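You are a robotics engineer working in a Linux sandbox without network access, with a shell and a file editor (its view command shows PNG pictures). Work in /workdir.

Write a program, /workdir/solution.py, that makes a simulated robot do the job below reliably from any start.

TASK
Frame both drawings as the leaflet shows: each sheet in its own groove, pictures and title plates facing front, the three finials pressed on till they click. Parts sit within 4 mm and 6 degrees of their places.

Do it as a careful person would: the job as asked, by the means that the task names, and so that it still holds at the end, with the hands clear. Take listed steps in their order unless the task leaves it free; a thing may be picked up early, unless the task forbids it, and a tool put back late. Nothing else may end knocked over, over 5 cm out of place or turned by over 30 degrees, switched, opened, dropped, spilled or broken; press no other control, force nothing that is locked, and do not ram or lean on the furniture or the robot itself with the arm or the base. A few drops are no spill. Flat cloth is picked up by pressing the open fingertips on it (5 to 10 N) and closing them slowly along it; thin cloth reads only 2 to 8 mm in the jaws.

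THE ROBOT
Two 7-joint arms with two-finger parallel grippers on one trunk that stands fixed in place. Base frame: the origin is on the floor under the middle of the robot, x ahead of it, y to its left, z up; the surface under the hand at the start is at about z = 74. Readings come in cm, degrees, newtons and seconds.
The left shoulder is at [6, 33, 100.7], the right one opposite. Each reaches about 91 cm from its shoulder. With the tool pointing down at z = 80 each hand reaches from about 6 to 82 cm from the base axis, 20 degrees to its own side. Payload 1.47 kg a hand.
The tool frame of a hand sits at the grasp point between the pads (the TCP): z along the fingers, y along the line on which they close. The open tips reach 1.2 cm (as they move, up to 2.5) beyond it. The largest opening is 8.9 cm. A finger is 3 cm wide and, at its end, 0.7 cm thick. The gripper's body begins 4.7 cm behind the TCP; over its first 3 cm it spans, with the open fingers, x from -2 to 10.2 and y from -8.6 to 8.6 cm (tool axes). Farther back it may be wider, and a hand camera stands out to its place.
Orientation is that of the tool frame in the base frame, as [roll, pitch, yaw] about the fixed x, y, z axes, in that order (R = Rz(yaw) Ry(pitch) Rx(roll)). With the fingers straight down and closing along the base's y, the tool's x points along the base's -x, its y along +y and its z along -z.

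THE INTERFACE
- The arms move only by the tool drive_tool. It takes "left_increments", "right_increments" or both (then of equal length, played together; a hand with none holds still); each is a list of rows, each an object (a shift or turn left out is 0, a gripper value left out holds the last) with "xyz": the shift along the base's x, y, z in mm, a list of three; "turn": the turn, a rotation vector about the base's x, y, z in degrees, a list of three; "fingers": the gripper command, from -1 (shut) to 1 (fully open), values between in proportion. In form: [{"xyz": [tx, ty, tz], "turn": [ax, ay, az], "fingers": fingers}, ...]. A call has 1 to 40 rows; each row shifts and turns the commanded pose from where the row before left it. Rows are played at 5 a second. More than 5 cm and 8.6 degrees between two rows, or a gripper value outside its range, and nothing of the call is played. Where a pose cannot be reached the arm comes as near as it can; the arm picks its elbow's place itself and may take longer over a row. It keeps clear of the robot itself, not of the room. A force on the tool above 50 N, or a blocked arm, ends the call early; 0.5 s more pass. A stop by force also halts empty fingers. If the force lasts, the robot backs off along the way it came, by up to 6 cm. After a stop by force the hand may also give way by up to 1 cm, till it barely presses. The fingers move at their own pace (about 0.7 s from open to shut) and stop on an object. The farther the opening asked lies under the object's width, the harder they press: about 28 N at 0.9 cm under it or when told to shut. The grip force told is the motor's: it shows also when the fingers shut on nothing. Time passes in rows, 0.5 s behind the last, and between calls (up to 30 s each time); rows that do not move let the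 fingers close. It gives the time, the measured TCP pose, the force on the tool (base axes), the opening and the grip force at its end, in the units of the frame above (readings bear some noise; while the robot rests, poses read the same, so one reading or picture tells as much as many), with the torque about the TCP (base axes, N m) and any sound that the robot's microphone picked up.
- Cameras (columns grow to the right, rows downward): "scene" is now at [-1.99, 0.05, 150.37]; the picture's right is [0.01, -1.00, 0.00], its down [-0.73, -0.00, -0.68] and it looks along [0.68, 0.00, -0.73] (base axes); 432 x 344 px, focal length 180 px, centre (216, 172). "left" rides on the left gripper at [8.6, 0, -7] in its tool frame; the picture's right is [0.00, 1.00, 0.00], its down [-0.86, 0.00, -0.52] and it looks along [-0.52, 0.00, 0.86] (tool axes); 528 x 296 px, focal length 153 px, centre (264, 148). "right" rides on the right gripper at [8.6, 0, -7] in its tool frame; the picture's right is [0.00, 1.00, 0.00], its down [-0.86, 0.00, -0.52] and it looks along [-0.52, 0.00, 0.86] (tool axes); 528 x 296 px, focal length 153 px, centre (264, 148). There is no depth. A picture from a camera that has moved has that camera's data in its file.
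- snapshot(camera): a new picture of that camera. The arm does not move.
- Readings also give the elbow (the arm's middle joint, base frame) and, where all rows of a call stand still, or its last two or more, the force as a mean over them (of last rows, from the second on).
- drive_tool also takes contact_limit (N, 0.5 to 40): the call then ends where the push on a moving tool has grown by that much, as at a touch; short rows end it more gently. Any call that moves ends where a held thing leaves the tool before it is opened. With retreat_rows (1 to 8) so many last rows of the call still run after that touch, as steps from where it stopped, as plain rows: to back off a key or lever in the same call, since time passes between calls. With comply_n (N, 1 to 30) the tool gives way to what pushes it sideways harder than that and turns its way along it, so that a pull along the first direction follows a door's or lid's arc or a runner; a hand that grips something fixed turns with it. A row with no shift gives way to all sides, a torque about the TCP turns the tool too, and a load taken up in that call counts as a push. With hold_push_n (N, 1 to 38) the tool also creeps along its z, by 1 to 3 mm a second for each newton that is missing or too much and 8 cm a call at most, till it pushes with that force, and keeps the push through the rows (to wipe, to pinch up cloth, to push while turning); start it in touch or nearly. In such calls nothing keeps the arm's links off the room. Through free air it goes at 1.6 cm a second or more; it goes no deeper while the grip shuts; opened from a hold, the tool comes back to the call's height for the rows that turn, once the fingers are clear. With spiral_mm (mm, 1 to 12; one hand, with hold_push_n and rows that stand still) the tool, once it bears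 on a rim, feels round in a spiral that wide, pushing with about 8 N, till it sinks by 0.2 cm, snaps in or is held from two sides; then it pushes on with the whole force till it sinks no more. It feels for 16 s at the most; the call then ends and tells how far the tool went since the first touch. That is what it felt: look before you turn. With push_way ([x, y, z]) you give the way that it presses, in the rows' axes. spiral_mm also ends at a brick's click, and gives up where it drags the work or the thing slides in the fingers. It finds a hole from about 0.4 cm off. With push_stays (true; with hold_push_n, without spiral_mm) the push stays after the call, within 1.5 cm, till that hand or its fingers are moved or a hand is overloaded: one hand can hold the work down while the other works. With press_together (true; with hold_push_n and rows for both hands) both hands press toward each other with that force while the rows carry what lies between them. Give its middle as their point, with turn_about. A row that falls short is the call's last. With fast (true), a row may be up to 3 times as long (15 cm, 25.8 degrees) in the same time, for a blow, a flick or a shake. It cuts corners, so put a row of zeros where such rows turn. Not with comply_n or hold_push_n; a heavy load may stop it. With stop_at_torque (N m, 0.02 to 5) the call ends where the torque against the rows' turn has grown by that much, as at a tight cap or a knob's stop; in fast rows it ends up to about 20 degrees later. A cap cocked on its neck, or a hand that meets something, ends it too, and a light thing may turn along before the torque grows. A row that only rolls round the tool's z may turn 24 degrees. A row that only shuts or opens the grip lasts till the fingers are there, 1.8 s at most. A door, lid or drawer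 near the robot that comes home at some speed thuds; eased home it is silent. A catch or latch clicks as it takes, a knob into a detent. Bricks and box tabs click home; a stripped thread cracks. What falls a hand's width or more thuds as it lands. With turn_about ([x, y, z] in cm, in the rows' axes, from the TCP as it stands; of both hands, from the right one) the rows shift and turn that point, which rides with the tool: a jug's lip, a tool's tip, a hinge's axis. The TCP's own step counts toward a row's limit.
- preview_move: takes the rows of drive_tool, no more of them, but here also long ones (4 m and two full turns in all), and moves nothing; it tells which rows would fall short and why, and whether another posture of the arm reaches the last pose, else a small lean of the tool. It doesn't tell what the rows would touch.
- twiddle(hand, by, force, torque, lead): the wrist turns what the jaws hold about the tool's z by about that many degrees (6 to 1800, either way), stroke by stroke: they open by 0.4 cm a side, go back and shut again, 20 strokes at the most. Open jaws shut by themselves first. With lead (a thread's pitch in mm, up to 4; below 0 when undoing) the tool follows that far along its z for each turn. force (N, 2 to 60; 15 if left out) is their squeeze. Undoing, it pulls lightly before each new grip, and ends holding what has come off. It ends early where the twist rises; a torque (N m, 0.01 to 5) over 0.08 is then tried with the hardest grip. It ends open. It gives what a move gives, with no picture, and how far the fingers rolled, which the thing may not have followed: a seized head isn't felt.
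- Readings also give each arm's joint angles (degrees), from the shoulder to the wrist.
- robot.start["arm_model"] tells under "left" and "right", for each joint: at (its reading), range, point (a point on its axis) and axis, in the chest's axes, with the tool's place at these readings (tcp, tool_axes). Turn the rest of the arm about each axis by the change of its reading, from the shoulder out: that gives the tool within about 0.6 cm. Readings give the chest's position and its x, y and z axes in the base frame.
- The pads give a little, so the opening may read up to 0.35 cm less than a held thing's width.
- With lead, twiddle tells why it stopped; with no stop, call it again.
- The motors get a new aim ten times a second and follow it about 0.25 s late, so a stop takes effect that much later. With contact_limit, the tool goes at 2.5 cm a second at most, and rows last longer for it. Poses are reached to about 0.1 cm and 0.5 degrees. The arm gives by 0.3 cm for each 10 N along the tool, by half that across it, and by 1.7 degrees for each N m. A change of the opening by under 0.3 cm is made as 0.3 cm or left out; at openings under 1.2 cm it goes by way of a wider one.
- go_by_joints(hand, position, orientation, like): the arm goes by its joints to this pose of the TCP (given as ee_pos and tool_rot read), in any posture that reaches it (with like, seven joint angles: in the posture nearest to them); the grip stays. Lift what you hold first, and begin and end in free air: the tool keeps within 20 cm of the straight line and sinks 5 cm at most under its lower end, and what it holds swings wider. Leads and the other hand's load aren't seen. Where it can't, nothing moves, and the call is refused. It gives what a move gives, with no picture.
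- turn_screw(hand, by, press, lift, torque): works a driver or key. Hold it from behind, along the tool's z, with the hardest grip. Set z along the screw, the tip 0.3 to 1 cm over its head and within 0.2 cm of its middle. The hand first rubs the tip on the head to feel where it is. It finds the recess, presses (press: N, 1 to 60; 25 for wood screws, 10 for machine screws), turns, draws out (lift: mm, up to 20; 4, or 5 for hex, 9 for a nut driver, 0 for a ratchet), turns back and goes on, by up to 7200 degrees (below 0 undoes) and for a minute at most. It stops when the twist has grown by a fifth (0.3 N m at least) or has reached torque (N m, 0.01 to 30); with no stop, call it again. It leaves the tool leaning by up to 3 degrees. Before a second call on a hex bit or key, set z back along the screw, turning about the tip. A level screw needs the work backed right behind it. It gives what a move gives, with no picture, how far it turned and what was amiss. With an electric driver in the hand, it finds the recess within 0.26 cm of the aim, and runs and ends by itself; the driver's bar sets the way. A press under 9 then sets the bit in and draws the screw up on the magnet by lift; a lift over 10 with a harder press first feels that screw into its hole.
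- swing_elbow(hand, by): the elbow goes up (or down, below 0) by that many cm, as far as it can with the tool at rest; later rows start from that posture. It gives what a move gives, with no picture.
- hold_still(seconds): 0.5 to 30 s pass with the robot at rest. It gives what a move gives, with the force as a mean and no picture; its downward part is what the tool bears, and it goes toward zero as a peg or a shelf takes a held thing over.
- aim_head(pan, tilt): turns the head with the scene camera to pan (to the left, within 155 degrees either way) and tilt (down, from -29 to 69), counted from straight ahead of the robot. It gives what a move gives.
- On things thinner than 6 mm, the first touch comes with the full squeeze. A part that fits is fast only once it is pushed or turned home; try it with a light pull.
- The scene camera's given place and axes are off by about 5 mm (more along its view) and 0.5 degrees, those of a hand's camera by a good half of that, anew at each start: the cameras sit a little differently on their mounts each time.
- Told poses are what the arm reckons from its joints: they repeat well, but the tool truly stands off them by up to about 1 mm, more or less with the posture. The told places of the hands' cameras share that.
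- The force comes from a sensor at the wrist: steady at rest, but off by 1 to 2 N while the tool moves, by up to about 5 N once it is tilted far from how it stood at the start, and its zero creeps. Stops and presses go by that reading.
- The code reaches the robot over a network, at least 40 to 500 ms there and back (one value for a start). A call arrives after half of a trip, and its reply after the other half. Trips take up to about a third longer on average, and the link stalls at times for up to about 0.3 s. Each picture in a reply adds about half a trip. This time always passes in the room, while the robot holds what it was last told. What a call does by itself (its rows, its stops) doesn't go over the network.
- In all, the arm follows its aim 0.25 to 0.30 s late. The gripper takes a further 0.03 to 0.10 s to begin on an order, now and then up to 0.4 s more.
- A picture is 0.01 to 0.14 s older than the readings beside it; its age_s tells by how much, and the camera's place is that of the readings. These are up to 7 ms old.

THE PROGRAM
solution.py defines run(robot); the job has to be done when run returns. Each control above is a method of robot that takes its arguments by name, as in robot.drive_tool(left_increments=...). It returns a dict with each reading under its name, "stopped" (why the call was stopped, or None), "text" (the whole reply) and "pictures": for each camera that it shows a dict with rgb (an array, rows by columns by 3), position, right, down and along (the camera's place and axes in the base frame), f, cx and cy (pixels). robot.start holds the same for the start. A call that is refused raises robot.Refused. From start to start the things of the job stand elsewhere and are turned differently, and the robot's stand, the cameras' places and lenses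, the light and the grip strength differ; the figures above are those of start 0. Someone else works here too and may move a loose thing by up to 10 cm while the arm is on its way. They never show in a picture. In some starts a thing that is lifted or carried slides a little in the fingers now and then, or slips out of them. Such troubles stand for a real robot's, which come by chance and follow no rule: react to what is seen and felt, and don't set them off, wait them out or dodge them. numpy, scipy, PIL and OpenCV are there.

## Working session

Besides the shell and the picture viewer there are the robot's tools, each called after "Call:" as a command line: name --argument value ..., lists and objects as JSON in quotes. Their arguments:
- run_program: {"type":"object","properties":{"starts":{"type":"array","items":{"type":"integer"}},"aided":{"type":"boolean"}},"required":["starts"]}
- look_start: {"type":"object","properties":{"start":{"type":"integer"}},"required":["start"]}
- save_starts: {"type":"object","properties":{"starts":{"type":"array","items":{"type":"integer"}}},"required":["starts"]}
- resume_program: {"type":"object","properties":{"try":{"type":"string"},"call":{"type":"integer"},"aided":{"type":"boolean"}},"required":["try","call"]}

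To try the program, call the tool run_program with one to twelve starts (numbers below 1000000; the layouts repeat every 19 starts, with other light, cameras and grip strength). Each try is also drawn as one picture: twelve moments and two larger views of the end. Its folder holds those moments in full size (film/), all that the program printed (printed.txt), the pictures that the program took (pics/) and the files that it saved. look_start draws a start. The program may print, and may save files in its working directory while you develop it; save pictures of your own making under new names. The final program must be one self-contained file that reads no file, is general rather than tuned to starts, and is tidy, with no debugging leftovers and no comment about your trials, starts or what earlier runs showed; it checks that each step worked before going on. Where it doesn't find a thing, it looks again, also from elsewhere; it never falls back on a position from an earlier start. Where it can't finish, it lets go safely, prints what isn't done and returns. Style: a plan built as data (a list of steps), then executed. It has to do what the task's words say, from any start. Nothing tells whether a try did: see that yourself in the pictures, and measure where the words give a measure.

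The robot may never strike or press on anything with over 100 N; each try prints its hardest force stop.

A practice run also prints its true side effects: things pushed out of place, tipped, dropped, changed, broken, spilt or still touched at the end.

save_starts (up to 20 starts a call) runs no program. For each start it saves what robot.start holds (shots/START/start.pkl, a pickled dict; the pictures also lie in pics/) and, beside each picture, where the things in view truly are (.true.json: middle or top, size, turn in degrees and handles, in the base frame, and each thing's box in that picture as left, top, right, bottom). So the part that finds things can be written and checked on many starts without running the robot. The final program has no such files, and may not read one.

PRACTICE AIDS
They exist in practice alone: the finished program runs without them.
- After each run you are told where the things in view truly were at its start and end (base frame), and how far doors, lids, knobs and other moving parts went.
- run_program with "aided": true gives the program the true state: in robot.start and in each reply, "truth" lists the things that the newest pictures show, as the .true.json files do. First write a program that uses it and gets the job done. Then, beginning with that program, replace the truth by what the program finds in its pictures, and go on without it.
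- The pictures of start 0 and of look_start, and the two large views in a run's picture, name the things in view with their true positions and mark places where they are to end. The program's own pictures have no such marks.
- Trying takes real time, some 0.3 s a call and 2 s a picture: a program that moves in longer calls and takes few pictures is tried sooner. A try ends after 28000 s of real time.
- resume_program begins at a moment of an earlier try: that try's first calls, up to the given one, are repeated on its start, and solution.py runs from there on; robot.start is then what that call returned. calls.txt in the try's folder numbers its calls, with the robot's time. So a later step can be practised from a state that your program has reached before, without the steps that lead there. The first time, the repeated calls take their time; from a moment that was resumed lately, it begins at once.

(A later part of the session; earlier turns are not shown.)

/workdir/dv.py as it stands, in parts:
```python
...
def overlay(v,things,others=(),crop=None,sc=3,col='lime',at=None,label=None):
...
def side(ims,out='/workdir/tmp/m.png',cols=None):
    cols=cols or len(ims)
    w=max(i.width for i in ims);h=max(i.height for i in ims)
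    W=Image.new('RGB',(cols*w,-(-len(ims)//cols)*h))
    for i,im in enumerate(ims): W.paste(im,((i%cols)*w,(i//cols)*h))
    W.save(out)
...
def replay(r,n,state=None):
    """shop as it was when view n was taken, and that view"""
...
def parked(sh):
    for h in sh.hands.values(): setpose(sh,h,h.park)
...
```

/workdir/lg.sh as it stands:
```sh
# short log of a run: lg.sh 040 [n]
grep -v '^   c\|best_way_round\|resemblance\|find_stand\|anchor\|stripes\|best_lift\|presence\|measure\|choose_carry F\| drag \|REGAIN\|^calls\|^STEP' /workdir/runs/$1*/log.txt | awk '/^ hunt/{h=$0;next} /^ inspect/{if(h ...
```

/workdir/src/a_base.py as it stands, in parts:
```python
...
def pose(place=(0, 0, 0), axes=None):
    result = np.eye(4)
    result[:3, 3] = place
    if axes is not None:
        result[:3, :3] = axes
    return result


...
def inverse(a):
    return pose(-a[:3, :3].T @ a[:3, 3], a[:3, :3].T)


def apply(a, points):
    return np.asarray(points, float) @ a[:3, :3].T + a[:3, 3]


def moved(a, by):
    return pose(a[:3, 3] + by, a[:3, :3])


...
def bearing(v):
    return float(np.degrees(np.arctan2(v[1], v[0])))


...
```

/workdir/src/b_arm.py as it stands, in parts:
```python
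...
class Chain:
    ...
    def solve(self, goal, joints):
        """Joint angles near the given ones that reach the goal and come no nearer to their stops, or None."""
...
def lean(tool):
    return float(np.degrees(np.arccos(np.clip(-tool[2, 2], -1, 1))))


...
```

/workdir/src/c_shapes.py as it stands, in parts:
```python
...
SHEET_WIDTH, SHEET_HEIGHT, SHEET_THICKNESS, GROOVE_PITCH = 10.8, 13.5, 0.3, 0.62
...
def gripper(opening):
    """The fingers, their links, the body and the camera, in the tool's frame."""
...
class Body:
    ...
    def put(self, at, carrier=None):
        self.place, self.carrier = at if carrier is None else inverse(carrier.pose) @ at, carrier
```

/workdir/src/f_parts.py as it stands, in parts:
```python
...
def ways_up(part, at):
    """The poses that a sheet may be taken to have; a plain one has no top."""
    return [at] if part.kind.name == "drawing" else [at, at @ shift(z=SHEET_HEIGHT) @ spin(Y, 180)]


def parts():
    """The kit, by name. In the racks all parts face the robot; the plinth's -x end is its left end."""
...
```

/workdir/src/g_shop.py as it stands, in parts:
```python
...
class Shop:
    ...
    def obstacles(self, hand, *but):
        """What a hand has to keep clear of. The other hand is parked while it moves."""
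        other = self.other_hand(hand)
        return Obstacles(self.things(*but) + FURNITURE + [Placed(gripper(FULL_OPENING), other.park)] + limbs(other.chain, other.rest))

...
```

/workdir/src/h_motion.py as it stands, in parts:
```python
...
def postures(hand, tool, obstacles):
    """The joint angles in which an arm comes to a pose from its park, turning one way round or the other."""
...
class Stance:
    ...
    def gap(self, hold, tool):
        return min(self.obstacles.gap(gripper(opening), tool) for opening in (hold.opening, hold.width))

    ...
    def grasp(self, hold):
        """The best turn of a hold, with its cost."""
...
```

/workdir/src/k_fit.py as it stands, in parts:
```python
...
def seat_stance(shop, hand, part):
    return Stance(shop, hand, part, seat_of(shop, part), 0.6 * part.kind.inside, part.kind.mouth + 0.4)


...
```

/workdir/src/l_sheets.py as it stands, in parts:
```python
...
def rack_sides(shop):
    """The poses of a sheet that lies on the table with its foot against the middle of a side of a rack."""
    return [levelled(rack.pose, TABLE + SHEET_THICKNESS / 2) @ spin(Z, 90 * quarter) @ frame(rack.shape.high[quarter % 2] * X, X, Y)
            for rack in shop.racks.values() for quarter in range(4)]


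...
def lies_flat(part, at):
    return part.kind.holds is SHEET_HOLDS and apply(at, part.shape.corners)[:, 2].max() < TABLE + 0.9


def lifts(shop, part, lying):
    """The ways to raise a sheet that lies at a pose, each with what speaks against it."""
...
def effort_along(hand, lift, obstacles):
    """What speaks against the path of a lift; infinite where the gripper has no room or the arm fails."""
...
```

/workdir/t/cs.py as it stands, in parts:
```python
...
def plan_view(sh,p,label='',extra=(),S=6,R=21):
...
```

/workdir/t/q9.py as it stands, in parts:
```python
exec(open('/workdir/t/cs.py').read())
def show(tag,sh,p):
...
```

```bash
cd /workdir && sed -n 280,349p src/i_find.py; cat src/d_sight.py src/e_hunt.py
```

```text
                turned_over = grooves_turned(shop, part, views) if part.kind is END_POST else False
                if turned_over:
                    part.put(part.pose @ HALF_TURN)
                unread = part.faced and part.pose[2, 1] < 0.7 and resemblance(shop, part, views, part.pose) == 0
                if turned_over is not None and seen.merit > 0.8 - 0.05 * count and not (unread and count < 5):
                    part.folds = folds_near(shop, part, views)
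                    lodge(shop, part)
                    return True
    return False


def overview(shop, hand, spot, sides=(0, 45, 90)):
    """Views of the table around a spot, from above and from aslant."""
    views = []
    for side in sides:
        tilt = 25 * max(1 - abs(side) / 75, 0)
        back = heading(side * hand.sign) * (2.5 - side / 14) - 9.5 * X
        goal = hand.chain.within_reach(pointing_down(np.r_[spot[:2], 100.0] + back, side * hand.sign, tilt))
        try:
            travel(shop, hand, above(shop, hand, moved(goal, -3 * Z), FULL_OPENING), FULL_OPENING)
            views.append(shop.look(hand.side))
        except Trouble:
            continue
    return views


def survey(shop):
    """Finds the racks, the plinth and the parts, and learns how the cameras sit on their mounts."""
    for hand in shop.hands.values():
        hand.swing_home()
    for part in shop.parts.values():
        part.place, part.carrier = part.home, shop.racks[part.side]
    scene, views = find_stands(shop), {}
    for side, hand in shop.hands.items():
        views[side] = [shop.look(side)] + overview(shop, hand, shop.racks[side].pose[:3, 3], (90, 45, 0, -60))
        park(shop, hand)
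        if len(views[side]) < 4:
            raise Trouble(f"the {side} rack could not be looked over")
        learn_mount(shop, views[side][1:], [shop.racks[side], shop.plinth])
    learn_mount(shop, [scene], shop.stands, trusted=True)
    shop.leaflet.put(shift(max(body.middle[0] for body in shop.racks.values()) + 15.7, shop.midline, TABLE) @ spin(Y, 30) @ spin(Z, -90))
    spots = shop.spots(2.0) + Z
    blue = Evidence([scene] + views["left"] + views["right"], "cloth", shop.things()).at(spots) > 0.6
    shop.cloth = [Placed(TUFT, pose(spot)) for spot in spots[blue]]
    gone = [part for part in shop.parts.values() if presence(shop, part, views[part.side][1:], part.pose) < 0.45]
    for part in shop.parts.values():
        if part in gone:
            part.lose()
        elif part.kind.name == "drawing":
            part.picture = ink(shop, part, [scene], part.pose)
    for part in gone:
        seen = hunt(shop, part, views[part.side], part.last_seen[:3, 3], 14 + 2.5 * part.shape.radius)
        if seen.merit > 0.45:
            part.put(seen.pose)


def learn_mount(shop, views, bodies, trusted=False):
    """Calibrates the camera of these views on racks and plinth, whose places improve too unless they are trusted."""
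    rough = [1.0, 1.0, 0.3, 0.3, 0.3, 1.5]
    for spread in (rough, [0.25, 0.25, 0.2, 0.3, 0.3, 0.5], [0.1, 0.1, 0.1, 0.15, 0.15, 0.15]):
        sightings = []
        for body in bodies:
            others = shop.things(body)
            pieces = pieces_of(shop, body) if spread is rough else [(body.shape, SAME)]
            fits = [fit_edges(pieces, body.pose, spread, [view], others) for view in views]
            matches = [match for fit in fits if fit.share > 0.45 for match in fit.matches]
            sightings.append((body.pose, ARM_DOUBT if trusted else ON_TABLE, matches))
        for body, at in zip(bodies, calibrate(views[0].camera, sightings)):
            if not trusted:
                body.put(at)


# ---------------------------------------------------------------------------- fitting edges to pictures

Probes = namedtuple("Probes", "points pixels normals lengths peaks weights")
Fit = namedtuple("Fit", "pose length support share matches")

# A material's ranges of warmth and of greenness, and how much its lightness and warmth count as greenness.
# The faint ones hardly differ from the table.
Colour = namedtuple("Colour", "warmth greenness by_lightness by_warmth faint", defaults=[0.0, 0.0, False])
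COLOURS = {"walnut": Colour((0.15, 1.0), (-0.4, -0.025), 0.06), "board": Colour((0.45, 0.8), (-0.12, -0.025), 0.06),
           "beech": Colour((0.15, 1.0), (-0.2, 0.3)), "gold": Colour((0.22, 2.5), (0.11, 0.7), 0.05),
           "green": Colour((-0.4, 0.31), (0.065, 0.4), -0.025), "cream": Colour((0.08, 0.25), (-0.015, 0.025), 0.0, -0.12),
           "cloth": Colour((-3.0, -0.35), (-0.5, 0.5)), "silver": Colour((-0.2, 0.14), (-0.04, 0.04), faint=True),
           "blue": Colour((-0.2, 0.14), (-0.045, -0.006), -0.015, -0.12, True),
           "glass": Colour((-0.2, 0.9), (0.012, 0.07), 0.0, -0.12, True)}


class Camera:
    """What has been learnt of a camera: how it truly sits on its mount, and its colour cast."""

    def __init__(self, name):
        self.name, self.offset, self.white = name, np.eye(4), None


class View:
    """One picture, with the robot's own parts as they stood in it."""

    def __init__(self, camera, picture, screens):
        self.camera, self.screens = camera, screens
        self.rgb = picture["rgb"].astype(np.float32)
        axes = np.column_stack([picture[key] for key in ("right", "down", "along")])
        self.told = pose(picture["position"], Rotation.from_matrix(axes).as_matrix())
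        self.focal, self.centre = picture["f"], np.array([picture["cx"], picture["cy"]])
        self.size = np.array(self.rgb.shape[1::-1])

    @property
    def pose(self):
        return self.told @ self.camera.offset

    def project(self, points, at=None):
        """Pixels and depths of points in the base frame."""
        local = apply(inverse(self.pose if at is None else at), points)
        depth = np.maximum(local[..., 2], 0.5)
        return self.centre + self.focal * local[..., :2] / depth[..., None], local[..., 2]

    def shows(self, pixels, depth, margin=2):
        return (depth > 1.0) & ((pixels > margin) & (pixels < self.size - margin)).all(axis=-1)

    def sample(self, image, pixels):
        where = (pixels - 0.5).astype(np.float32).reshape(len(pixels), -1, 2)
        values = cv2.remap(image, where, None, cv2.INTER_CUBIC, borderMode=cv2.BORDER_REPLICATE)
        return values.reshape(pixels.shape[:-1] + image.shape[2:])

    def hidden(self, points, things):
        """Which points are screened by the robot or by these placed shapes."""
        return screened(self.pose[:3, 3], points, list(things) + self.screens)

    def table(self):
        """The colours that it shows at points spread over the table."""
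        points = corners(np.arange(26, 80, 2), np.arange(-44, 45, 2), [TABLE])
        pixels, depth = self.project(points)
        pixels = pixels[self.shows(pixels, depth) & ~self.hidden(points, [])]
        return 1 + (self.sample(self.rgb, pixels).clip(0) if len(pixels) > 10 else self.rgb.reshape(-1, 3))

    def beyond(self):
        """A mask of the pixels that look past the working part of the table."""
        pixels = np.stack(np.meshgrid(*map(np.arange, self.size)), axis=-1)
        rays = np.dstack([(pixels - self.centre) / self.focal, np.ones(pixels.shape[:2])]) @ self.pose[:3, :3].T
        x = self.pose[0, 3] + rays[..., 0] * (TABLE - self.pose[2, 3]) / np.minimum(rays[..., 2], -1e-3)
        return (x > TABLE_BACK) | (x < TABLE_FRONT - 3)

    def balance(self):
        """Learns the camera's colour cast from the grey of the table."""
        self.camera.white = np.median(self.table / self.table.mean(axis=1, keepdims=True), axis=0)

    def tints(self):
        """For each pixel its lightness, warmth (red against blue) and greenness, as logarithms against the table."""
        smooth = cv2.GaussianBlur(self.rgb, (0, 0), 0.6) / self.camera.white
        red, green, blue = cv2.split(np.log(smooth + 8).astype(np.float32))
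        grey = np.log(np.percentile(self.table.mean(axis=1), 65) + 8)
        return (red + green + blue) / 3 - grey, red - blue, green - (red + blue) / 2

    def likeness(self, colour):
        """For each pixel, from 0 to 1, how well it has the colour."""
        lightness, warmth, greenness = self.tints
        colour, result = COLOURS[colour], 1.0
        greenness = greenness + colour.by_lightness * lightness + colour.by_warmth * warmth
        if colour.faint:
            greenness = cv2.GaussianBlur(greenness, (0, 0), 1.0)
        for tint, (low, high), soft in zip((warmth, greenness), colour, (0.06, 0.008 if colour.faint else 0.015)):
            result = result * np.clip(np.minimum(tint - low, high - tint) / soft + 0.5, 0, 1)
        return result

    def gleam(self, things):
        """For each pixel, from 0 to 1, how well it stands out: it is lighter than the table around, or wood is behind it."""
        lightness = np.uint8(np.clip(128 + 100 * self.tints[0], 0, 255))
        around = cv2.medianBlur(np.where(self.cover(things + self.screens), np.uint8(128), lightness), 51)
        return np.maximum(np.clip((lightness - (around + 6.0)) / 8, 0, 1), self.cover(things, ("walnut", "beech"), -2))

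    def cover(self, things, colours=None, rim=1):
        """A mask of the pixels that the solids of these colours take up, with a rim added or taken off."""
        mask = np.zeros(self.rgb.shape[:2], np.uint8)
        for shape, at in things:
            for colour, solid in zip(shape.colours, shape.solids):
                pixels, depth = self.project(apply(at, solid.corners))
                if (colours is None or colour in colours) and depth.max() > 1 and depth.min() > -3:
                    cv2.fillConvexPoly(mask, cv2.convexHull((pixels - 0.5).round().astype(np.int32)), 1)
        return (cv2.dilate if rim > 0 else cv2.erode)(mask, np.ones((2 * abs(rim) + 1,) * 2)) > 0

    def slope(self, points, normals, about, at=None):
        """Pixels by which edge points move along their normals for each cm and degree of a twist of frame `about`."""
        at = self.pose if at is None else at
        local = apply(inverse(at), points)
        tilt = -(normals * local[:, :2]).sum(axis=1) / local[:, 2]
        way = (np.column_stack([normals, tilt]) * self.focal / local[:, 2:]) @ at[:3, :3].T
        return np.hstack([way @ about[:3, :3], np.radians(np.cross(points - about[:3, 3], way)) @ about[:3, :3]])

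    def probe(self, things, others, reach):
        """Cuts the visible edges of placed shapes into short pieces and finds the colour steps across each."""
        edges = np.vstack([np.concatenate([apply(at, shape.edges[:, :2]), shape.edges[:, 2:] @ at[:3, :3].T], axis=1)
                           for shape, at in things])
        facing = np.einsum("nkj,nj->nk", edges[:, 2:], self.pose[:3, 3] - edges[:, 0]) > 0
        bend = (edges[:, 2] * edges[:, 3]).sum(axis=1)
        rounded = (bend > 0.6) & (bend < 0.99995)
        ends = edges[np.where(rounded, facing.sum(axis=1) == 1, facing.any(axis=1)), :2]
        pixels, depth = self.project(ends)
        spans = np.minimum(np.linalg.norm(pixels[:, 1] - pixels[:, 0], axis=1), 400)
        counts = np.where((depth.max(axis=1) > 1) & (spans > 0.5), np.ceil(spans / 7), 0).astype(int)
        edge = np.repeat(np.arange(len(ends)), counts)
        piece = np.arange(len(edge)) - np.repeat(np.cumsum(counts) - counts, counts)
        shares = (piece[:, None] + np.linspace(0.1, 0.9, 5)) / counts[edge, None]
        points = ends[edge, :1] + shares[..., None] * (ends[edge, 1:] - ends[edge, :1])
        pixels, depth = self.project(points)
        keep = self.shows(pixels, depth).all(axis=1)
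        keep[keep] = ~self.hidden(points[keep, ::2].reshape(-1, 3), things + others).reshape(-1, 3).any(axis=1)
        if not keep.any():
            return None
        points, pixels = points[keep, 2], pixels[keep]
        along = pixels[:, -1] - pixels[:, 0]
        lengths = np.linalg.norm(along, axis=1) + 1e-6
        normals = along[:, ::-1] * (-1, 1) / lengths[:, None]
        offsets = np.arange(-reach - 1.5, reach + 1.6, 0.5)
        profile = self.sample(self.rgb, pixels[:, None] + offsets[:, None, None] * normals[:, None, None]).mean(axis=2)
        step = np.linalg.norm(profile[:, 2:] - profile[:, :-2], axis=2)
        before, here, after = step[:, :-2], step[:, 1:-1], step[:, 2:]
        strength = np.where((here > before) & (here >= after), here, 0)
        places = offsets[2:-2] + 0.25 * (after - before) / np.maximum(2 * here - before - after, 1e-3)
        best = np.argsort(-strength, axis=1)[:, :4]
        strength = np.take_along_axis(strength, best, axis=1)
        weights = strength ** 2 / (strength ** 2 + 6.0 ** 2) * np.sqrt(strength / (strength[:, :1] + 1e-6))
        return Probes(points, pixels[:, 2], normals, np.minimum(lengths / 5.6, 1.5),
                      np.take_along_axis(places, best, axis=1), weights)


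def agreement(offsets, peaks, weights, blur):
    """How well each probe, moved by its offset, meets each of its colour steps."""
    return weights * np.exp(-0.5 * ((offsets[..., None] - peaks) / blur) ** 2)


def settle(slope, peaks, weights, lengths, start, prior, blurs):
    """Moves the unknowns (in units of their spread) till the probes lie on the steps nearest to them."""
    x, rows = start, np.arange(len(peaks))
    for blur in blurs:
        met = agreement(slope @ x, peaks, weights, blur)
        nearest = met.argmax(axis=1)
        weight = lengths * met[rows, nearest] / max(blur, 0.7) ** 2
        x = np.linalg.solve((slope.T * weight) @ slope + np.eye(len(x)), slope.T @ (weight * peaks[rows, nearest]) - prior)
    return x


def fit_edges(pieces, start, spread, views, others, about=None, focus=np.inf):
    """The pose near `start` at which the edges of the pieces (shapes placed in its frame) match the views.

    `spread` holds the likely error along and about each axis of the frame `about`; edges count
    less where they are farther from it than `focus`.
    """
    about = start if about is None else about
    spread, total, random = np.array(spread, float), np.zeros(6), np.random.default_rng(0)
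    extent = max(np.linalg.norm(apply(start @ at, shape.middle) - about[:3, 3]) + shape.radius for shape, at in pieces)
    doubt = spread[:3].max() + np.radians(spread[3:].max()) * extent / 2
    for stage in range(3):
        at = about @ twist(total * spread) @ inverse(about) @ start
        things = [Placed(shape, at @ local) for shape, local in pieces]
        found = []
        for view in views:
            scale = view.focal / max(np.linalg.norm(view.pose[:3, 3] - about[:3, 3]), 8.0)
            probes = view.probe(things, others, np.clip(2.5 * doubt * scale, 3, 24) if stage == 0 else 3)
            if probes is not None:
                nearness = 1 / (1 + (np.linalg.norm(probes.points - about[:3, 3], axis=1) / focus) ** 4)
                found.append((view, probes._replace(lengths=probes.lengths * nearness)))
        if not found:
            return Fit(start, 0.0, 0.0, 0.0, [])
        slope = np.vstack([view.slope(p.points, p.normals, about) for view, p in found]) * spread
        peaks, weights, lengths = (np.concatenate([getattr(p, key) for _, p in found]) for key in ("peaks", "weights", "lengths"))
        starts = [np.zeros(6)]
        if stage == 0:
            tries = random.normal(size=(1500, 6))
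            blur = np.clip(0.4 * np.median(np.linalg.norm(slope, axis=1)), 0.8, 3.0)
            scores = agreement(tries @ slope.T, peaks, weights, blur).max(axis=2) @ lengths
            starts += list(tries[np.argsort(-scores)[:12]])
        blurs = (blur, blur, 0.7 * blur + 0.2, 1.0, 0.8, 0.8) if stage == 0 else (1.0, 0.8, 0.6, 0.6)
        ends = [settle(slope, peaks, weights, lengths, x, total, blurs) for x in starts]
        step = max(ends, key=lambda x: agreement(slope @ x, peaks, weights, 0.7).max(axis=1) @ lengths - 0.3 * x @ x)
        total = total + step
    matches, support = [], 0.0
    for view, p in found:
        met = agreement(view.slope(p.points, p.normals, about) * spread @ step, p.peaks, p.weights, 0.7)
        offsets = p.peaks[np.arange(len(met)), met.argmax(axis=1)]
        weight = met.max(axis=1) * p.lengths
        matches.append((view, apply(inverse(at), p.points), p.pixels + offsets[:, None] * p.normals, p.normals, weight))
        support += weight.sum()
    return Fit(about @ twist(total * spread) @ inverse(about) @ start, lengths.sum(), support, support / lengths.sum(), matches)


MOUNT_DOUBT = np.array([0.3, 0.3, 0.4, 0.35, 0.35, 0.35])
ARM_DOUBT = np.array([0.05, 0.05, 0.05, 0.08, 0.08, 0.08])
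ON_TABLE = np.array([1.0, 1.0, 0.02, 0.02, 0.02, 2.0])


def calibrate(camera, sightings):
    """Finds how a camera sits on its mount, and returns the corrected poses of the things that it saw.

    A sighting is a thing's pose, the spread of that pose and its matches in some views.
    """
    views = list({id(match[0]): match[0] for _, _, matches in sightings for match in matches}.values())
    spreads = np.array([MOUNT_DOUBT] + [ARM_DOUBT] * len(views) + [spread for _, spread, _ in sightings])
    x = np.zeros_like(spreads)
    for blur in (6.0, 2.0, 1.0, 0.6, 0.5, 0.5):
        changes = [twist(six) for six in x * spreads]
        system, pull = np.eye(x.size), -x.ravel()
        for thing, (at, _, matches) in enumerate(sightings, 1 + len(views)):
            at = at @ changes[thing]
            for view, local, pixels, normals, weight in matches:
                shot = 1 + views.index(view)
                eye = view.told @ changes[0] @ changes[shot]
                points = apply(at, local)
                miss = ((pixels - view.project(points, eye)[0]) * normals).sum(axis=1)
                slope = np.zeros((len(points),) + x.shape)
                slope[:, 0] = slope[:, shot] = -view.slope(points, normals, eye, eye)
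                slope[:, thing] = view.slope(points, normals, at, eye)
                slope = (slope * spreads).reshape(len(points), -1)
                weighted = slope.T * (weight / (1 + (miss / blur) ** 2) / 0.6 ** 2)
                system += weighted @ slope
                pull += weighted @ miss
        x += np.linalg.solve(system, pull).reshape(x.shape)
    camera.offset = twist(x[0] * spreads[0])
    return [at @ twist(six) for (at, _, _), six in zip(sightings, (x * spreads)[1 + len(views):])]


# ---------------------------------------------------------------------------- searching by colour

KINDRED = {"walnut": ("walnut", "board"), "board": ("walnut", "board"), "silver": ("glass", "blue", "cream")}


class Evidence:
    """What some views say for (up to 1) and against (down to -1) a thing of one colour being at a point.
    Silver mirrors its surroundings, so it counts only where it gleams, and little speaks against it."""

    def __init__(self, views, colour, others):
        self.views, self.others, self.maps, self.mirrors = views, others, [], colour == "silver"
        for view in views:
            like = view.likeness(colour)
            screened = view.cover([thing for thing in others if thing.shape.colours[0] not in ("beech", "glass")])
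            verdict = np.where(screened, like * (colour != "glass"), 2 * like - 1)
            if self.mirrors:
                verdict = 1.15 * like * view.gleam(others) - 0.15
            verdict[view.cover(others, ("paper", *KINDRED.get(colour, [colour]))) | view.cover(view.screens)] = 0
            verdict[view.beyond & COLOURS[colour].faint] = 0
            self.maps.append(verdict.astype(np.float32))

    def at(self, points):
        total, count = np.zeros(points.shape[:-1]), 0.3
        for view, verdict in zip(self.views, self.maps):
            pixels, depth = view.project(points)
            columns, rows = np.moveaxis(np.clip(pixels, 0, view.size - 1).astype(int), -1, 0)
            said = np.where(view.shows(pixels, depth, 0), verdict[rows, columns], 0)
            total, count = total + said, count + np.abs(said)
        return total / np.maximum(count, 0.6 * min(len(self.views), 4))

    def on(self, points, poses):
        """The mean verdict on the points of a shape at each of many poses."""
        return self.at(points @ poses[:, :3, :3].transpose(0, 2, 1) + poses[:, None, :3, 3]).mean(axis=1)

    def of(self, shape, poses):
        """The verdict on a shape at each of many poses. A flat one also has to end where its colour ends."""
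        return self.on(shape.filling, poses) - (0.5 * self.on(shape.halo, poses) if shape.flat else 0)

    def overlap(self, thing):
        """From 0 to 1, how well a placed shape's outline and the patch of its colour around it agree."""
        hits, faults = 0.0, 0.1
        for view, verdict in zip(self.views, self.maps):
            scale = view.focal / max(view.project(apply(thing.pose, thing.shape.middle))[1], 5.0)
            inner, edge, near = (view.cover([thing], thing.shape.colours[:1], rim) for rim in (0, 1, 2 + int(1.2 * scale)))
            hits += verdict[inner].clip(0).sum() / scale ** 2
            faults += (verdict[near & ~edge].clip(0).sum() - verdict[inner].clip(None, 0).sum()) / scale ** 2
        return np.interp(hits / (hits + faults), (0, 1), (0.4 * self.mirrors, 1))

    def known_edges(self):
        return {view: view.probe(self.others, [], 1) for view in self.views}

    def borrowed(self, fit):
        """How much of a fit's support comes from edges that belong to the other things."""
        total = 0.0
        for view, _, pixels, normals, weight in fit.matches:
            known = self.known_edges[view]
            if known is not None:
                steps = pixels[:, None] - known.pixels
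                same = (np.abs((steps * known.normals).sum(axis=2)) < 1.5) & (np.linalg.norm(steps, axis=2) < 5)
                total += weight @ (same & (np.abs(normals @ known.normals.T) > 0.97)).any(axis=1)
        return total

    def improve(self, shape, start, spread):
        """A pose near `start` with a better verdict; `spread` is along and about the base's axes."""
        random, best = np.random.default_rng(0), start
        for scale in (1.0, 0.8, 0.6, 0.4, 0.3):
            steps = random.normal(size=(80, 6)) * spread * scale
            steps[0] = 0
            about = pose(apply(best, shape.middle))
            tries = about @ twist(steps) @ inverse(about) @ best
            best = about @ twist(steps[np.argsort(-self.of(shape, tries))[:6]].mean(axis=0)) @ inverse(about) @ best
        return best

    def sweep(self, shape, rests, spots, count, yaws=range(0, 360, 12)):
        """The best few poses of a shape that rests in one of these ways on one of these spots."""
        poses = []
        for rest in rests:
            lowest = apply(rest, shape.corners - shape.middle)[:, 2].min()
            middles = spots - lowest * Z
            verdicts = self.at(middles[:, None] + shape.radius / 6 * np.vstack([np.eye(3)[:2], -np.eye(3)[:2]])).mean(axis=1)
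            middles = middles[np.argsort(-verdicts + 1e-3 * np.random.default_rng(0).random(len(spots)))[:600]]
            for yaw in yaws:
                some = np.repeat([spin(Z, yaw) @ rest @ pose(-shape.middle)], len(middles), axis=0)
                some[:, :3, 3] += middles
                poses.append(some)
        return self.choose(shape, np.concatenate(poses), count)

    def scatter(self, shape, spots, count):
        """The best few of many poses, turned at random, that pass through places of the shape's colour over these spots."""
        random = np.random.default_rng(0)
        places = (spots[:, None] + np.arange(0.3, 20, 1.2)[:, None] * Z).reshape(-1, 3)
        places = places[np.argsort(-self.at(places) + 0.1 * random.random(len(places)))[:400]]
        poses = twist(np.c_[random.choice(places, 8000), Rotation.random(8000, random_state=0).as_rotvec(degrees=True)])
        return self.choose(shape, poses @ twist(np.c_[-random.choice(shape.filling, 8000), np.zeros((8000, 3))]), count)

    def choose(self, shape, poses, count):
        """The best few of these poses that differ from each other."""
        poses = poses[np.argsort(-self.of(shape, poses))[:3000]]
        found = []
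        while len(poses) and len(found) < count:
            found.append(poses[0])
            far = np.linalg.norm(poses[:, :3, 3] - poses[0, :3, 3], axis=1) > shape.radius / 2
            poses = poses[far | (np.einsum("nij,ij->n", poses[:, :3, :3], poses[0, :3, :3]) < 2.4)]
        return found
```

```bash
cd /workdir && ./lg.sh 057 60; cat cases.py | head -30; head -5 dv.py; cat tmp/x3.py
```

```text
 hunt 0.62 [59.05 39.47 75.97] up [-0. 1. -0.]
 inspect True 
 best_slide left cost 22 push op 6.0 lean 0 by [-16. 0.25 0. ]
 hunt 0.73 [46.34 39.88 74.14] up [-0. 1. -0.]
 inspect True 
 best_slide left cost 9 push op 6.0 lean 0 by [-4. 0.03 0. ]
 hunt 0.72 [46.33 39.85 74.1 ] up [ 0. 1. -0.]
 inspect True 
 best_slide left cost 12 push op 6.0 lean 15 by [-4. 0.04 0. ]
 hunt 0.73 [46.3 39.83 74.1 ] up [-0. 1. 0.]
 inspect True 
 best_slide left cost 14 push op 0.0 lean 0 by [-4. 0.02 0. ]
 hunt 0.72 [46.31 39.9 74.12] up [-0. 1. -0.]
 inspect True 
 best_slide left cost 15 push op 6.0 lean 30 by [-4. 0.08 0. ]
 hunt 0.73 [46.3 39.86 74.11] up [0. 1. 0.]
 inspect True 
 best_slide left cost 16 push op 0.0 lean 0 by [-4. 0.02 0. ]
 hunt 0.76 [46.41 39.83 74.15] up [ 0. 1. -0.]
 inspect True 
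 best_slide left cost 17 push op 0.0 lean 15 by [-4. 0.03 0. ]
fit the left pane: the does not come to lie well
 hunt 0.74 [46.32 39.85 74.1 ] up [-0. 1. -0.]
 inspect True 
 best_slide left cost 17 push op 0.0 lean 15 by [-4. 0.03 0. ]
 hunt 0.74 [46.3 39.86 74.11] up [-0. 1. -0.]
 inspect True 
 best_slide left cost 19 push op 0.0 lean 15 by [-4. 0.03 0. ]
 hunt 0.78 [46.32 39.9 74.16] up [ 0. 1. -0.]
 inspect True 
 best_slide left cost 19 push op 0.0 lean 15 by [-4. -0.02 0. ]
 hunt 0.78 [46.34 39.91 74.15] up [ 0. 1. -0.]
 inspect True 
 best_slide left cost 20 push op 0.0 lean 30 by [-4. -0.01 0. ]
 hunt 0.73 [46.32 39.85 74.11] up [ 0. 1. -0.]
 inspect True 
 best_slide left cost 20 push op 6.0 lean 0 by [-4. 0.02 0. ]
 hunt 0.76 [46.34 39.93 74.14] up [0. 1. 0.]
 inspect True 
 best_slide left cost 21 push op 0.0 lean 30 by [-4. 0. 0.]
 hunt 0.80 [46.4 39.95 74.16] up [-0. 1. -0.]
 inspect True 
 best_slide left cost 23 push op 6.0 lean 15 by [-4. 0.04 0. ]
fit the left pane: the does not come to lie well
 hunt 0.74 [46.31 39.86 74.1 ] up [-0. 1. -0.]
 inspect True 
 best_slide left cost 25 push op 0.0 lean 30 by [-4. 0.04 0. ]
 hunt 0.78 [46.41 39.85 74.16] up [ 0. 1. -0.]
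 inspect True 
 best_slide left cost 26 push op 6.0 lean 15 by [-3.01 11.62 0. ]
 hunt 0.75 [46.23 42.51 74.13] up [-0. 1. -0.]
 inspect True 
 best_slide left cost 9 push op 6.0 lean 0 by [-4. 0.03 0. ]
 hunt 0.73 [46.21 42.57 74.16] up [-0. 1. 0.]
 inspect True 
 best_slide left cost 12 push op 6.0 lean 15 by [-4. 0.05 0. ]
 hunt 0.72 [46.2 42.6 74.16] up [-0. 1. 0.]
 inspect True 
 best_slide left cost 14 push op 0.0 lean 0 by [-4. 0.04 0. ]
 hunt 0.72 [46.2 42.6 74.16] up [-0. 1. 0.]
import sys,re,glob
pat=sys.argv[2] if len(sys.argv)>2 else '.'
for d in sorted(glob.glob(f'/workdir/runs/{sys.argv[1]}*')):
    L=open(d+'/log.txt').read().split('\n')
    for i,l in enumerate(L):
        m=re.match(r'RELEASED (.*?) \d',l)
        if not m or not re.search(pat,m[1]): continue
        name=m[1]; o=[]; c=None
        for x in L[i+1:]:
            if x.startswith('STEP') and c is None: c=x.split()[-1]
            if x.startswith(('DONE','FAILED')): o.append(x.split()[0]); break
            if x.startswith(' hunt') and not o: o.append('h'+x.split()[3])
            if x.startswith(' inspect'): o.append('I' if 'True' in x else 'i-'); 
            if x.startswith(' inspect') and 'True' in x and len(o)<4: o.append(re.sub(r'\s+',' ',x.split('err')[-1].split('] yaw')[0]+'] t'+x.split('tilt ')[-1].split()[0]) if 'err' in x else '?')
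            if x.startswith(' choose_carry') and 'False [' != x[14:21]: o.append('stop' if ' True ' in x else 'C')
            if x.startswith(' drag'): o.append('drag')
            if x.startswith(' !drag'): o.append('nodrag')
            if x.startswith(' insert'): o.append('ins')
            if x.startswith(' !insert'): o.append('noins')
        s=' '.join(o); s=re.sub(r'((?:I )+(?:drag|nodrag|stop) )\1+',r'\1* ',s)
        print(d.split('start')[-1],name.replace('left ','l').replace('right ','r'),c,s[:150])
# offline development helpers
import glob,pickle,json,sys,time
src=''.join(open(f).read() for f in sorted(glob.glob('/workdir/src/[a-z]_*.py')))
exec(compile(src,'all','exec'),globals())
from PIL import Image, ImageDraw
print=_log
def _exp(shop,name):
    ok=_attempt(shop,Step('x','fit the '+name,press_finial if 'finial' in name else fit_part,(name,))); _log('RESULT',name,ok)
```

```bash
cd /workdir && grep -n 'view \(9\|1[0-3]\) ' runs/057*/log.txt; cat > t/r1.py <<'E'
exec(open('/workdir/t/cs.py').read())
sh,v=replay('057_start80',11); parked(sh); p=sh.parts['left pane']
print(p.known, p.middle, [ (b.name,b.middle,bearing(b.pose[:3,0])) for b in sh.stands])
ims=[overlay(replay('057_start80',n)[1],[p.placed],[],None,1.3) for n in (9,10)]
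ims.append(plan_view(sh,p,'x',R=30))
side(ims,cols=3)
for cost,lift in lifts(sh,p,p.pose):
    for hand in sh.hands.values():
        seat=seat_stance(sh,hand,p)
        marks = lift.path[:2] + lift.path[2:-1:len(lift.path) // 8] + lift.path[-1:]
        print(hand.side,cost,np.array([seat.obstacles.gap(gripper(lift.opening),t) for t in marks]),np.array([lean(t) for t in marks]).round(), effort_along(hand,lift,seat.obstacles), seat.grasp(lift.hold).cost)
print(lies_flat(p,p.pose))
for at in ways_up(p,p.pose):
  for s in rack_sides(sh):
    print(apply(inverse(s) @ at, SHEET_HEIGHT * Z) - SHEET_HEIGHT * Z, round(at[:3,2]@s[:3,2],3))
E
./py t/r1.py
```

```text
40:   c343 view 9 left
42:   c346 view 10 left
58:   c356 view 11 left
60:   c359 view 12 left
76:   c369 view 13 left
True [42.34 39.91 74.14] [('left rack', array([67.  , 33.  , 74.97]), 0.13105826103630572), ('right rack', array([ 66.66, -27.48,  74.96]), -0.2230992859736193), ('plinth', array([54.16,  2.49, 75.27]), -89.81996325901855)]
left 0 [2.65 0.15 0.15 2.49 4.   4.   4.   4.   4.   4.   4.   4.  ] [ 0.  0.  0.  0.  5. 10. 15. 20. 25. 30. 35. 20.] inf 10.401976459336279
right 0 [2.65 0.15 0.15 2.49 4.   4.   4.   4.   4.   4.   4.   4.  ] [ 0.  0.  0.  0.  5. 10. 15. 20. 25. 30. 35. 20.] inf 11.135950212395468
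left 0 [2.65 0.15 0.15 2.49 4.   4.   4.   4.   4.   4.   4.   4.  ] [ 0.  0.  0.  0.  5. 10. 15. 20. 25. 30. 35. 20.] inf 8.408062750439782
right 0 [2.65 0.15 0.15 2.49 4.   4.   4.   4.   4.   4.   4.   4.  ] [ 0.  0.  0.  0.  5. 10. 15. 20. 25. 30. 35. 20.] inf 11.228252579172434
True
[  6.9   -0.01 -45.25] 1.0
[ 17.9   -0.01 -19.05] -0.01
[-6.9  -0.01 -9.45] -1.0
[-17.9   -0.01 -32.85] 0.01
[ 67.27  -0.01 -45.18] 1.0
[17.83 -0.01 41.32] -0.004
[-67.27  -0.01  -9.52] -1.0
[-17.83  -0.01 -93.22] 0.004
[  7.03  -0.01 -58.75] -1.0
[ 31.4   -0.01 -18.92] 0.01
[-7.03 -0.01  4.05] 1.0
[-31.4   -0.01 -32.98] -0.01
[ 67.32  -0.01 -58.68] -1.0
[31.33 -0.01 41.37] 0.004
[-67.32  -0.01   3.98] 1.0
[-31.33  -0.01 -93.27] -0.004
```

```bash
cd /workdir && cat > t/r1.py <<'E'
exec(open('/workdir/t/cs.py').read())
sh,v=replay('057_start80',11); parked(sh); p=sh.parts['left pane']
p.put(moved(p.pose,(4,0,0)))
for cost,lift in lifts(sh,p,p.pose):
    for hand in [sh.hands['left']]:
        seat=seat_stance(sh,hand,p)
        marks = lift.path[:2] + lift.path[2:-1:len(lift.path) // 8] + lift.path[-1:]
        print(hand.side,cost, effort_along(hand,lift,seat.obstacles), seat.grasp(lift.hold).cost, bearing(marks[0][:3,0]))
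        for q in postures(hand,marks[0],seat.obstacles):
            for m in marks:
                q=hand.chain.solve(m,q); print('   ',m[:3,3],m[:3,2],q)
                if q is None: break
E
./py t/r1.py
```

```text
left 0 inf 10.401976459336279 90.1310582610363
    [35.39 39.95 79.07] [ 0.  0. -1.] [-16.99 -10.67   4.05 162.84   1.6   27.81  75.7 ]
    [35.39 39.95 76.57] [ 0.  0. -1.] [-17.28  -4.69   4.22 163.23   0.94  21.45  76.17]
    [36.94 39.95 76.57] [ 0.  0. -1.] [-17.14  -2.14   4.61 160.32   0.52  21.8   77.12]
    [37.17 39.96 78.91] [ 0.  0. -1.] [-17.    -7.07   4.68 159.53   1.24  27.52  76.67]
    [37.6  39.96 80.93] [ 0.09  0.   -1.  ] [-16.24 -12.98   3.93 162.3    4.45  25.83  73.84]
    [38.44 39.96 82.79] [ 0.17  0.   -0.98] [-14.98 -17.49   2.81 164.1    7.28  23.75  71.49]
    [39.66 39.96 84.43] [ 0.26  0.   -0.97] [-13.28 -20.3    1.47 165.13   9.98  20.74  69.4 ]
    [41.21 39.96 85.79] [ 0.34  0.   -0.94] [-10.87 -21.23  -0.25 165.54  12.97  16.43  67.18]
    [43.05 39.97 86.82] [ 0.42  0.   -0.91] [ -6.92 -20.27  -3.01 165.39  16.91  10.64  64.2 ]
    [45.11 39.97 87.48] [ 0.5   0.   -0.87] [  0.99 -17.56  -8.93 164.59  22.98   3.34  59.31]
    [47.34 39.98 87.75] [ 0.57  0.   -0.82] [ 22.43 -14.43 -27.55 162.88  31.54  -5.79  51.33]
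    [48.35 39.98 87.6 ] [ 0.34  0.   -0.94] [-16.5   -9.8    7.38 151.41  13.24  18.98  69.32]
left 0 inf 8.408062750439784 -89.8689417389637
    [35.39 39.95 79.07] [ 0.  0. -1.] [ 30.65 -14.97 -48.74 162.05 -22.9   29.93 -86.87]
    [35.39 39.95 76.57] [ 0.  0. -1.] [ 36.06  -7.3  -53.09 162.89 -15.7   22.21 -92.08]
    [36.94 39.95 76.57] [ 0.  0. -1.] [ 40.34  -3.64 -54.75 160.19  -7.93  22.09 -96.88]
    [37.17 39.96 78.91] [ 0.  0. -1.] [ 37.57 -11.18 -53.73 159.02 -18.88  28.93 -88.85]
    [37.6  39.96 80.93] [ 0.09  0.   -1.  ] [ 32.06 -18.61 -50.51 161.21 -27.39  28.73 -83.51]
    [38.44 39.96 82.79] [ 0.17  0.   -0.98] [ 28.07 -23.58 -47.85 162.69 -31.88  27.43 -80.92]
    [39.66 39.96 84.43] [ 0.26  0.   -0.97] [ 25.61 -26.38 -46.24 163.53 -34.64  24.63 -79.36]
    [41.21 39.96 85.79] [ 0.34  0.   -0.94] [ 24.26 -26.95 -45.53 163.84 -36.64  20.06 -78.12]
    [43.05 39.97 86.82] [ 0.42  0.   -0.91] [ 23.69 -25.19 -45.53 163.68 -38.27  13.55 -76.82]
    [45.11 39.97 87.48] [ 0.5   0.   -0.87] [ 23.6  -20.97 -45.93 163.05 -39.55   5.   -75.32]
    [47.34 39.98 87.75] [ 0.57  0.   -0.82] [ 23.68 -14.25 -46.34 161.92 -40.03  -5.56 -73.68]
    [48.35 39.98 87.6 ] [ 0.34  0.   -0.94] [ 47.54 -18.44 -61.77 150.23 -30.76  21.69 -78.59]
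```

```bash
cd /workdir && cat sumlog.py; python3 sumlog.py 055 | cut -c1-260; python3 sumlog.py 050 | cut -c1-260; cat tmp/stress.py tmp/x2.py
```

```text
import sys,re,glob
for d in sorted(glob.glob(f'/workdir/runs/{sys.argv[1]}*')):
    L=open(d+'/log.txt').read(); o=[]
    for blk in L.split('STEP ')[1:]:
        name=blk.split('\n')[0]; name=re.sub(r' c\d+$','',name).replace('fit the ','').replace('left ','l').replace('right ','r').replace('middle ','m').replace('press the ','P').replace(' home','').replace('title ','')
        n=len(re.findall(r'^   c',blk,re.M)); pk=len(re.findall('stopped in row \d+ \(\w+ hand\): the force',blk))
        sl=[float(x) for x in re.findall(r'measure .*? moved in tool \[\s*\S+\s+\S+\s+(\S+)',blk)]
        o.append(f"{name[:6]}:{n}"+(f'/p{pk}' if pk else '')+(f'/s{max(sl):.1f}' if sl and max(sl)>0.3 else '')+('/DROP' if 'held thing' in blk else '')+('/R' if 'REGAIN' in blk else '')+('/FAIL' if 'FAILED' in blk else ''))
    print(d.split('/')[-1],' '.join(o))
055_start71 find t:23 set th:10 lpost:20/p1 rpost:22/p1 mpost:27/p3 lbacki:20/p1 rbacki:21/p1 ldrawi:21 rdrawi:21 lmount:21 rmount:22 lpane:22 rpane:21 top ra:19 rfinia:26/p2 lfinia:87/p3/DROP/R mfinia:28/p2 lplate:29/p3 rplate:23/s0.4/R take t:0
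055_start72 find t:23 set th:20/R lpost:21/p1 rpost:21/p1 mpost:22/p1 lbacki:20/p1 rbacki:22/p1 ldrawi:21/s0.9 rdrawi:21 lmount:21 rmount:21 lpane:22/s1.4 rpane:22 top ra:19 rfinia:27/p2 lfinia:49/p3/s0.6 mfinia:63/p4 lplate:28/p3 rplate:43/p7 take t:1
055_start73 find t:23 set th:20/DROP/R lpost:22/p1 rpost:24/p2 mpost:21/p1 lbacki:20/p1 rbacki:21/p1 ldrawi:22 rdrawi:24/p1 lmount:21 rmount:21 lpane:21 rpane:22 top ra:19 rfinia:28/p2 lfinia:33/p1 mfinia:32/p1 lplate:19 rplate:324/p14/R/FAIL rplate:22/FAIL rp
055_start74 find t:23 set th:11 lpost:21/p1 rpost:21/p1 mpost:21/p1 lbacki:20/p1 rbacki:21/p1/s1.7 ldrawi:22 rdrawi:24/p1 lmount:21 rmount:22 lpane:42/p6 rpane:21 top ra:19 rfinia:64/p2/DROP/R lfinia:30/p2 mfinia:35/p1 lplate:19 rplate:37/DROP/R/FAIL rplate:17
055_start75 find t:23 set th:9 lpost:21/p1 rpost:21/p1 mpost:25/p1 lbacki:20/p1 rbacki:22/DROP/R/FAIL rbacki:6/FAIL rbacki:5/FAIL
055_start76 find t:23 set th:9 lpost:20/p1 rpost:25/p1 mpost:22/p1 lbacki:20/p1 rbacki:21/p1 ldrawi:21 rdrawi:21 lmount:22 rmount:21 lpane:21 rpane:21 top ra:19 rfinia:61/p4 lfinia:27/p2 mfinia:42/p1 lplate:79/p18 rplate:24/R take t:1
055_start77 find t:23 set th:10 lpost:22/p1/s0.3 rpost:21/p1 mpost:21/p1 lbacki:20/p1 rbacki:21/p1 ldrawi:21 rdrawi:21 lmount:22 rmount:42/DROP/R lpane:22 rpane:21 top ra:19 rfinia:27/p2 lfinia:29/p1 mfinia:27/p2 lplate:25/p2 rplate:43/p3 take t:2
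055_start78 find t:23 set th:20/DROP/R lpost:20/p1 rpost:21/p1 mpost:21/p1 lbacki:20/p1 rbacki:21/p1 ldrawi:21 rdrawi:21 lmount:22 rmount:21 lpane:21/s1.2 rpane:21 top ra:39/DROP/R rfinia:28/p2 lfinia:28/p2 mfinia:27/p2 lplate:28/p3 rplate:20/p1/s0.5 take t:1
055_start79 find t:24 set th:35/p1/R lpost:23/p2 rpost:40/p2 mpost:21/p1 lbacki:20/p1 rbacki:21/p1 ldrawi:21 rdrawi:21 lmount:21 rmount:25/p1 lpane:21 rpane:21 top ra:19 rfinia:49/p3 lfinia:30/p2 mfinia:28/p2 lplate:37/p2 rplate:19 take t:1
055_start80 find t:23 set th:9 lpost:45/p4 rpost:24/p2 mpost:27/p3 lbacki:20/p1 rbacki:21/p1 ldrawi:21 rdrawi:22 lmount:21 rmount:21 lpane:189/DROP/R/FAIL rpane:20 lpane:241/R/FAIL lpane:240/R/FAIL
055_start81 find t:23 set th:10 lpost:22/p1 rpost:24/p2 mpost:21/p1 lbacki:20/p1 rbacki:21/p1 ldrawi:22 rdrawi:21 lmount:21 rmount:22 lpane:21 rpane:21 top ra:18 rfinia:28/p2 lfinia:29/p2 mfinia:28/p2 lplate:45/p9 rplate:22/p1 take t:1
055_start82 find t:23 set th:17/p1/R lpost:20/p1 rpost:22/p1 mpost:21/p1 lbacki:20/p1 rbacki:21/p1 ldrawi:21 rdrawi:21 lmount:21 rmount:22 lpane:22 rpane:21/s0.8 top ra:19 rfinia:27/p2 lfinia:37/p1 mfinia:28/p2 lplate:68/p15 rplate:22/p1 take t:2
050_start59 find t:23 set th:20/DROP/R lpost:20/p1 rpost:22/p1 mpost:38/DROP/R/FAIL mpost:104/p1/R/FAIL mpost:99/p7/DROP/R lbacki:17/R/FAIL rbacki:32/DROP/R/FAIL lbacki:42/p2/R rbacki:64/R/FAIL rbacki:62/R/FAIL
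050_start60 find t:24 set th:34/p2/DROP/R lpost:20/p1 rpost:42/p2 mpost:21/p1 lbacki:20/p1 rbacki:22/p1 ldrawi:21 rdrawi:21 lmount:21 rmount:21 lpane:22 rpane:22 top ra:18 rfinia:22/p1/R/FAIL lfinia:26/p2 mfinia:26/p2 rfinia:34/p2 lplate:20 rplate:19 take t:2
050_start61 find t:23 set th:9 lpost:39/p2 rpost:21/p1 mpost:27/p3 lbacki:20/p1 rbacki:22/p1 ldrawi:21 rdrawi:21 lmount:21 rmount:21 lpane:22 rpane:22 top ra:19 rfinia:27/p2 lfinia:27/p2 mfinia:21/p1/R/FAIL mfinia:32/p2 lplate:17 rplate:17 take t:2
050_start62 find t:23 set th:10 lpost:22/p1 rpost:21/p1 mpost:27/p3 lbacki:20/p1 rbacki:21/p1 ldrawi:22 rdrawi:24/p1 lmount:21 rmount:22 lpane:21 rpane:21 top ra:19 rfinia:28/p2 lfinia:28/p2 mfinia:29/p2 lplate:19 rplate:46/p7/R take t:0
050_start63 find t:23 set th:10 lpost:20/p1 rpost:22/p1 mpost:21/p1/s0.3 lbacki:20/p1 rbacki:21/p1 ldrawi:21 rdrawi:24/p1 lmount:21 rmount:22 lpane:22 rpane:21 top ra:19 rfinia:28/p2 lfinia:6/FAIL mfinia:27/p2 lfinia:88/p6 lplate:17/p1 rplate:19/p1 take t:2
050_start64 find t:23 set th:9 lpost:22/p1 rpost:21/p1 mpost:27/p3 lbacki:20/p1 rbacki:22/p1 ldrawi:21 rdrawi:21 lmount:22/s0.3 rmount:21 lpane:21 rpane:22 top ra:19 rfinia:28/p2 lfinia:29/p2 mfinia:27/p2 lplate:25/p2 rplate:181/p2/R/FAIL rplate:236/R/FAIL rpl
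050_start65 find t:25 set th:11 lpost:22/p1 rpost:21/p1 mpost:21/p1 lbacki:20/p1 rbacki:22/p1 ldrawi:22/s0.3 rdrawi:21 lmount:21 rmount:42/DROP/R lpane:22 rpane:189/p9/DROP/R top ra:19 rfinia:28/p2 lfinia:29/p2 mfinia:28/p2 lplate:17 rplate:21 take t:2
050_start66 find t:23 set th:10 lpost:20/p1 rpost:138/p31/s1.5/R mpost:21/p1 lbacki:20/p1 rbacki:21/p1 ldrawi:21 rdrawi:21 lmount:21 rmount:21 lpane:22 rpane:22 top ra:19 rfinia:28/p2 lfinia:31/p1 mfinia:27/p2 lplate:25/p3 rplate:17 take t:2
050_start67 find t:23 set th:34/DROP/R lpost:20/p1 rpost:22/p1 mpost:21/p1 lbacki:20/p1 rbacki:21/p1 ldrawi:21 rdrawi:21 lmount:21 rmount:22 lpane:22 rpane:21 top ra:19 rfinia:21/p1/R/FAIL lfinia:47/p3 mfinia:27/p2 rfinia:31/p2 lplate:20 rplate:19 take t:2
050_start68 find t:23 set th:27/DROP lpost:20/p1/s0.3 rpost:22/p1 mpost:21/p1 lbacki:20/p1 rbacki:21/p1 ldrawi:21 rdrawi:21 lmount:21 rmount:22 lpane:22 rpane:21 top ra:19 rfinia:47/p2/DROP/R lfinia:31/p1 mfinia:27/p2 lplate:52/p10 rplate:23/p2 take t:2
050_start69 find t:23 set th:10 lpost:27/p3 rpost:21/p1 mpost:27/p3 lbacki:20/p1 rbacki:21/p1 ldrawi:22 rdrawi:21 lmount:21 rmount:28/p2 lpane:21 rpane:21 top ra:19 rfinia:27/p2 lfinia:29/p2 mfinia:26/p2 lplate:22/p2 rplate:108/p14/R/FAIL rplate:241/R/FAIL rpl
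050_start70 find t:23 set th:10 lpost:22/p1 rpost:21/p1 mpost:21/p1 lbacki:20/p1 rbacki:21/p1 ldrawi:21 rdrawi:21 lmount:22 rmount:22 lpane:21 rpane:21 top ra:22/DROP/R/FAIL top ra:198/p49/s0.5/R/FAIL top ra:30 rfinia:28/p2 lfinia:22/p1/R/FAIL mfinia:28/p2 lfi
# forced slips for practice: _WANT(name,rng) -> how many times to drop it
import random as _r
_DROPS={}
def _truth_of(shop,part):
    key={'drawing':'study'}.get(part.kind.name,part.kind.name.split()[-1]); c=[t for t in (_T[0] or []) if key in t['name']]
    return [(t['centre'],t['yaw'],t['tilt']) for t in c]
_deliver=deliver
def deliver(shop,hand,part):
    n=_DROPS.get(part.name,0); r=_r.Random(f"{part.name}{n}{_SALT}{shop.link.robot.start['left_ee_pos']}{shop.link.robot.start['pictures']['scene']['f'] if 'scene' in shop.link.robot.start.get('pictures',{}) else 0}")
    if part.carry.stopover or not _WANT(part.name,n,r):
        _DROPS[part.name]=n+(not part.carry.stopover)*99; return _deliver(shop,hand,part)
    _DROPS[part.name]=n+1
    park(shop,shop.other_hand(hand)); path=best_route(shop,hand,hover_over_seat(shop,hand,part))
    if path is None: return _deliver(shop,hand,part)
    path=stations(hand.aim,*path)[:40]; k=r.randrange(1+len(path)//5,len(path)+1); P=[hand.aim]+path[:k+2]
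    rows=[{"xyz":(10*w).tolist(),"turn":t.tolist()} for w,t in map(between,P,P[1:])][:40]; rows[k-1]['fingers']=min(1,2*(hand.opening+1.2)/8.9-1)
    shop.link.call('drive_tool',**{hand.side+'_increments':rows}); hand.aim=hand.pose
    try: hand.fingers(0)
    except Slipped: pass
    _log('RELEASED',part.name,k,len(path),hand.opening); _pk.dump(_state(shop),open(f'state_c{_N[1]}.pkl','wb'))
    raise Slipped('forced')
_locate=locate
def locate(shop,part):
    if not part.known or part.carrier is None: _pk.dump(_state(shop),open(f'state_c{_N[1]}.pkl','wb')); _log('STEP fit the '+part.name,f'c{_N[1]}')
    _locate(shop,part)
_SALT=0
print=_log
_WANT=lambda name,n,r: n<1 and r.random()<(1 if 'plate' in name else 0.15 if 'post' in name else 0.3)
ROUNDS=2; TRIES=3; _SKIP=False
_attempt2=attempt
def attempt(shop,step):
    ok=_attempt2(shop,step); _FAILS[step.words]=_FAILS.get(step.words,0)+(not ok)
    return ok or (_FAILS[step.words]>=2 and 'post' not in step.words)
_FAILS={}
_locate2=locate
def locate(shop,part):
    if 'plate' in part.name and _DROPS.get(part.name):
        hand=shop.hands[part.side]; spot=part.last_seen[:3,3]; views=[shop.look('scene')]+overview(shop,hand,spot)
        c=[t for v in views for t in v.truth if ('gold' if part.side=='left' else 'silver') in t['name']]
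        if c:
            t=c[0]; part.put(pose(t['centre'])@spin(Z,t['yaw'])@spin(X,t['tilt'])@pose(-part.shape.middle)); used=[]
            for k in range(3):
                used.append(viewpoint(shop,hand,part,used,17.5))
                if used[-1] is None: break
                try: travel(shop,hand,used[-1],8.9); views.append(shop.look(hand.side))
                except Trouble: pass
            _log('DROP',part.name,'from',spot,'views',[v.n for v in views],[(t['centre'],t['yaw'],t['tilt'])])
            part.put(part.pose,shop.plinth); return
    _locate2(shop,part)/workdir/sumlog.py:6: SyntaxWarning: invalid escape sequence '\d'
  n=len(re.findall(r'^   c',blk,re.M)); pk=len(re.findall('stopped in row \d+ \(\w+ hand\): the force',blk))
/workdir/sumlog.py:6: SyntaxWarning: invalid escape sequence '\d'
  n=len(re.findall(r'^   c',blk,re.M)); pk=len(re.findall('stopped in row \d+ \(\w+ hand\): the force',blk))
```

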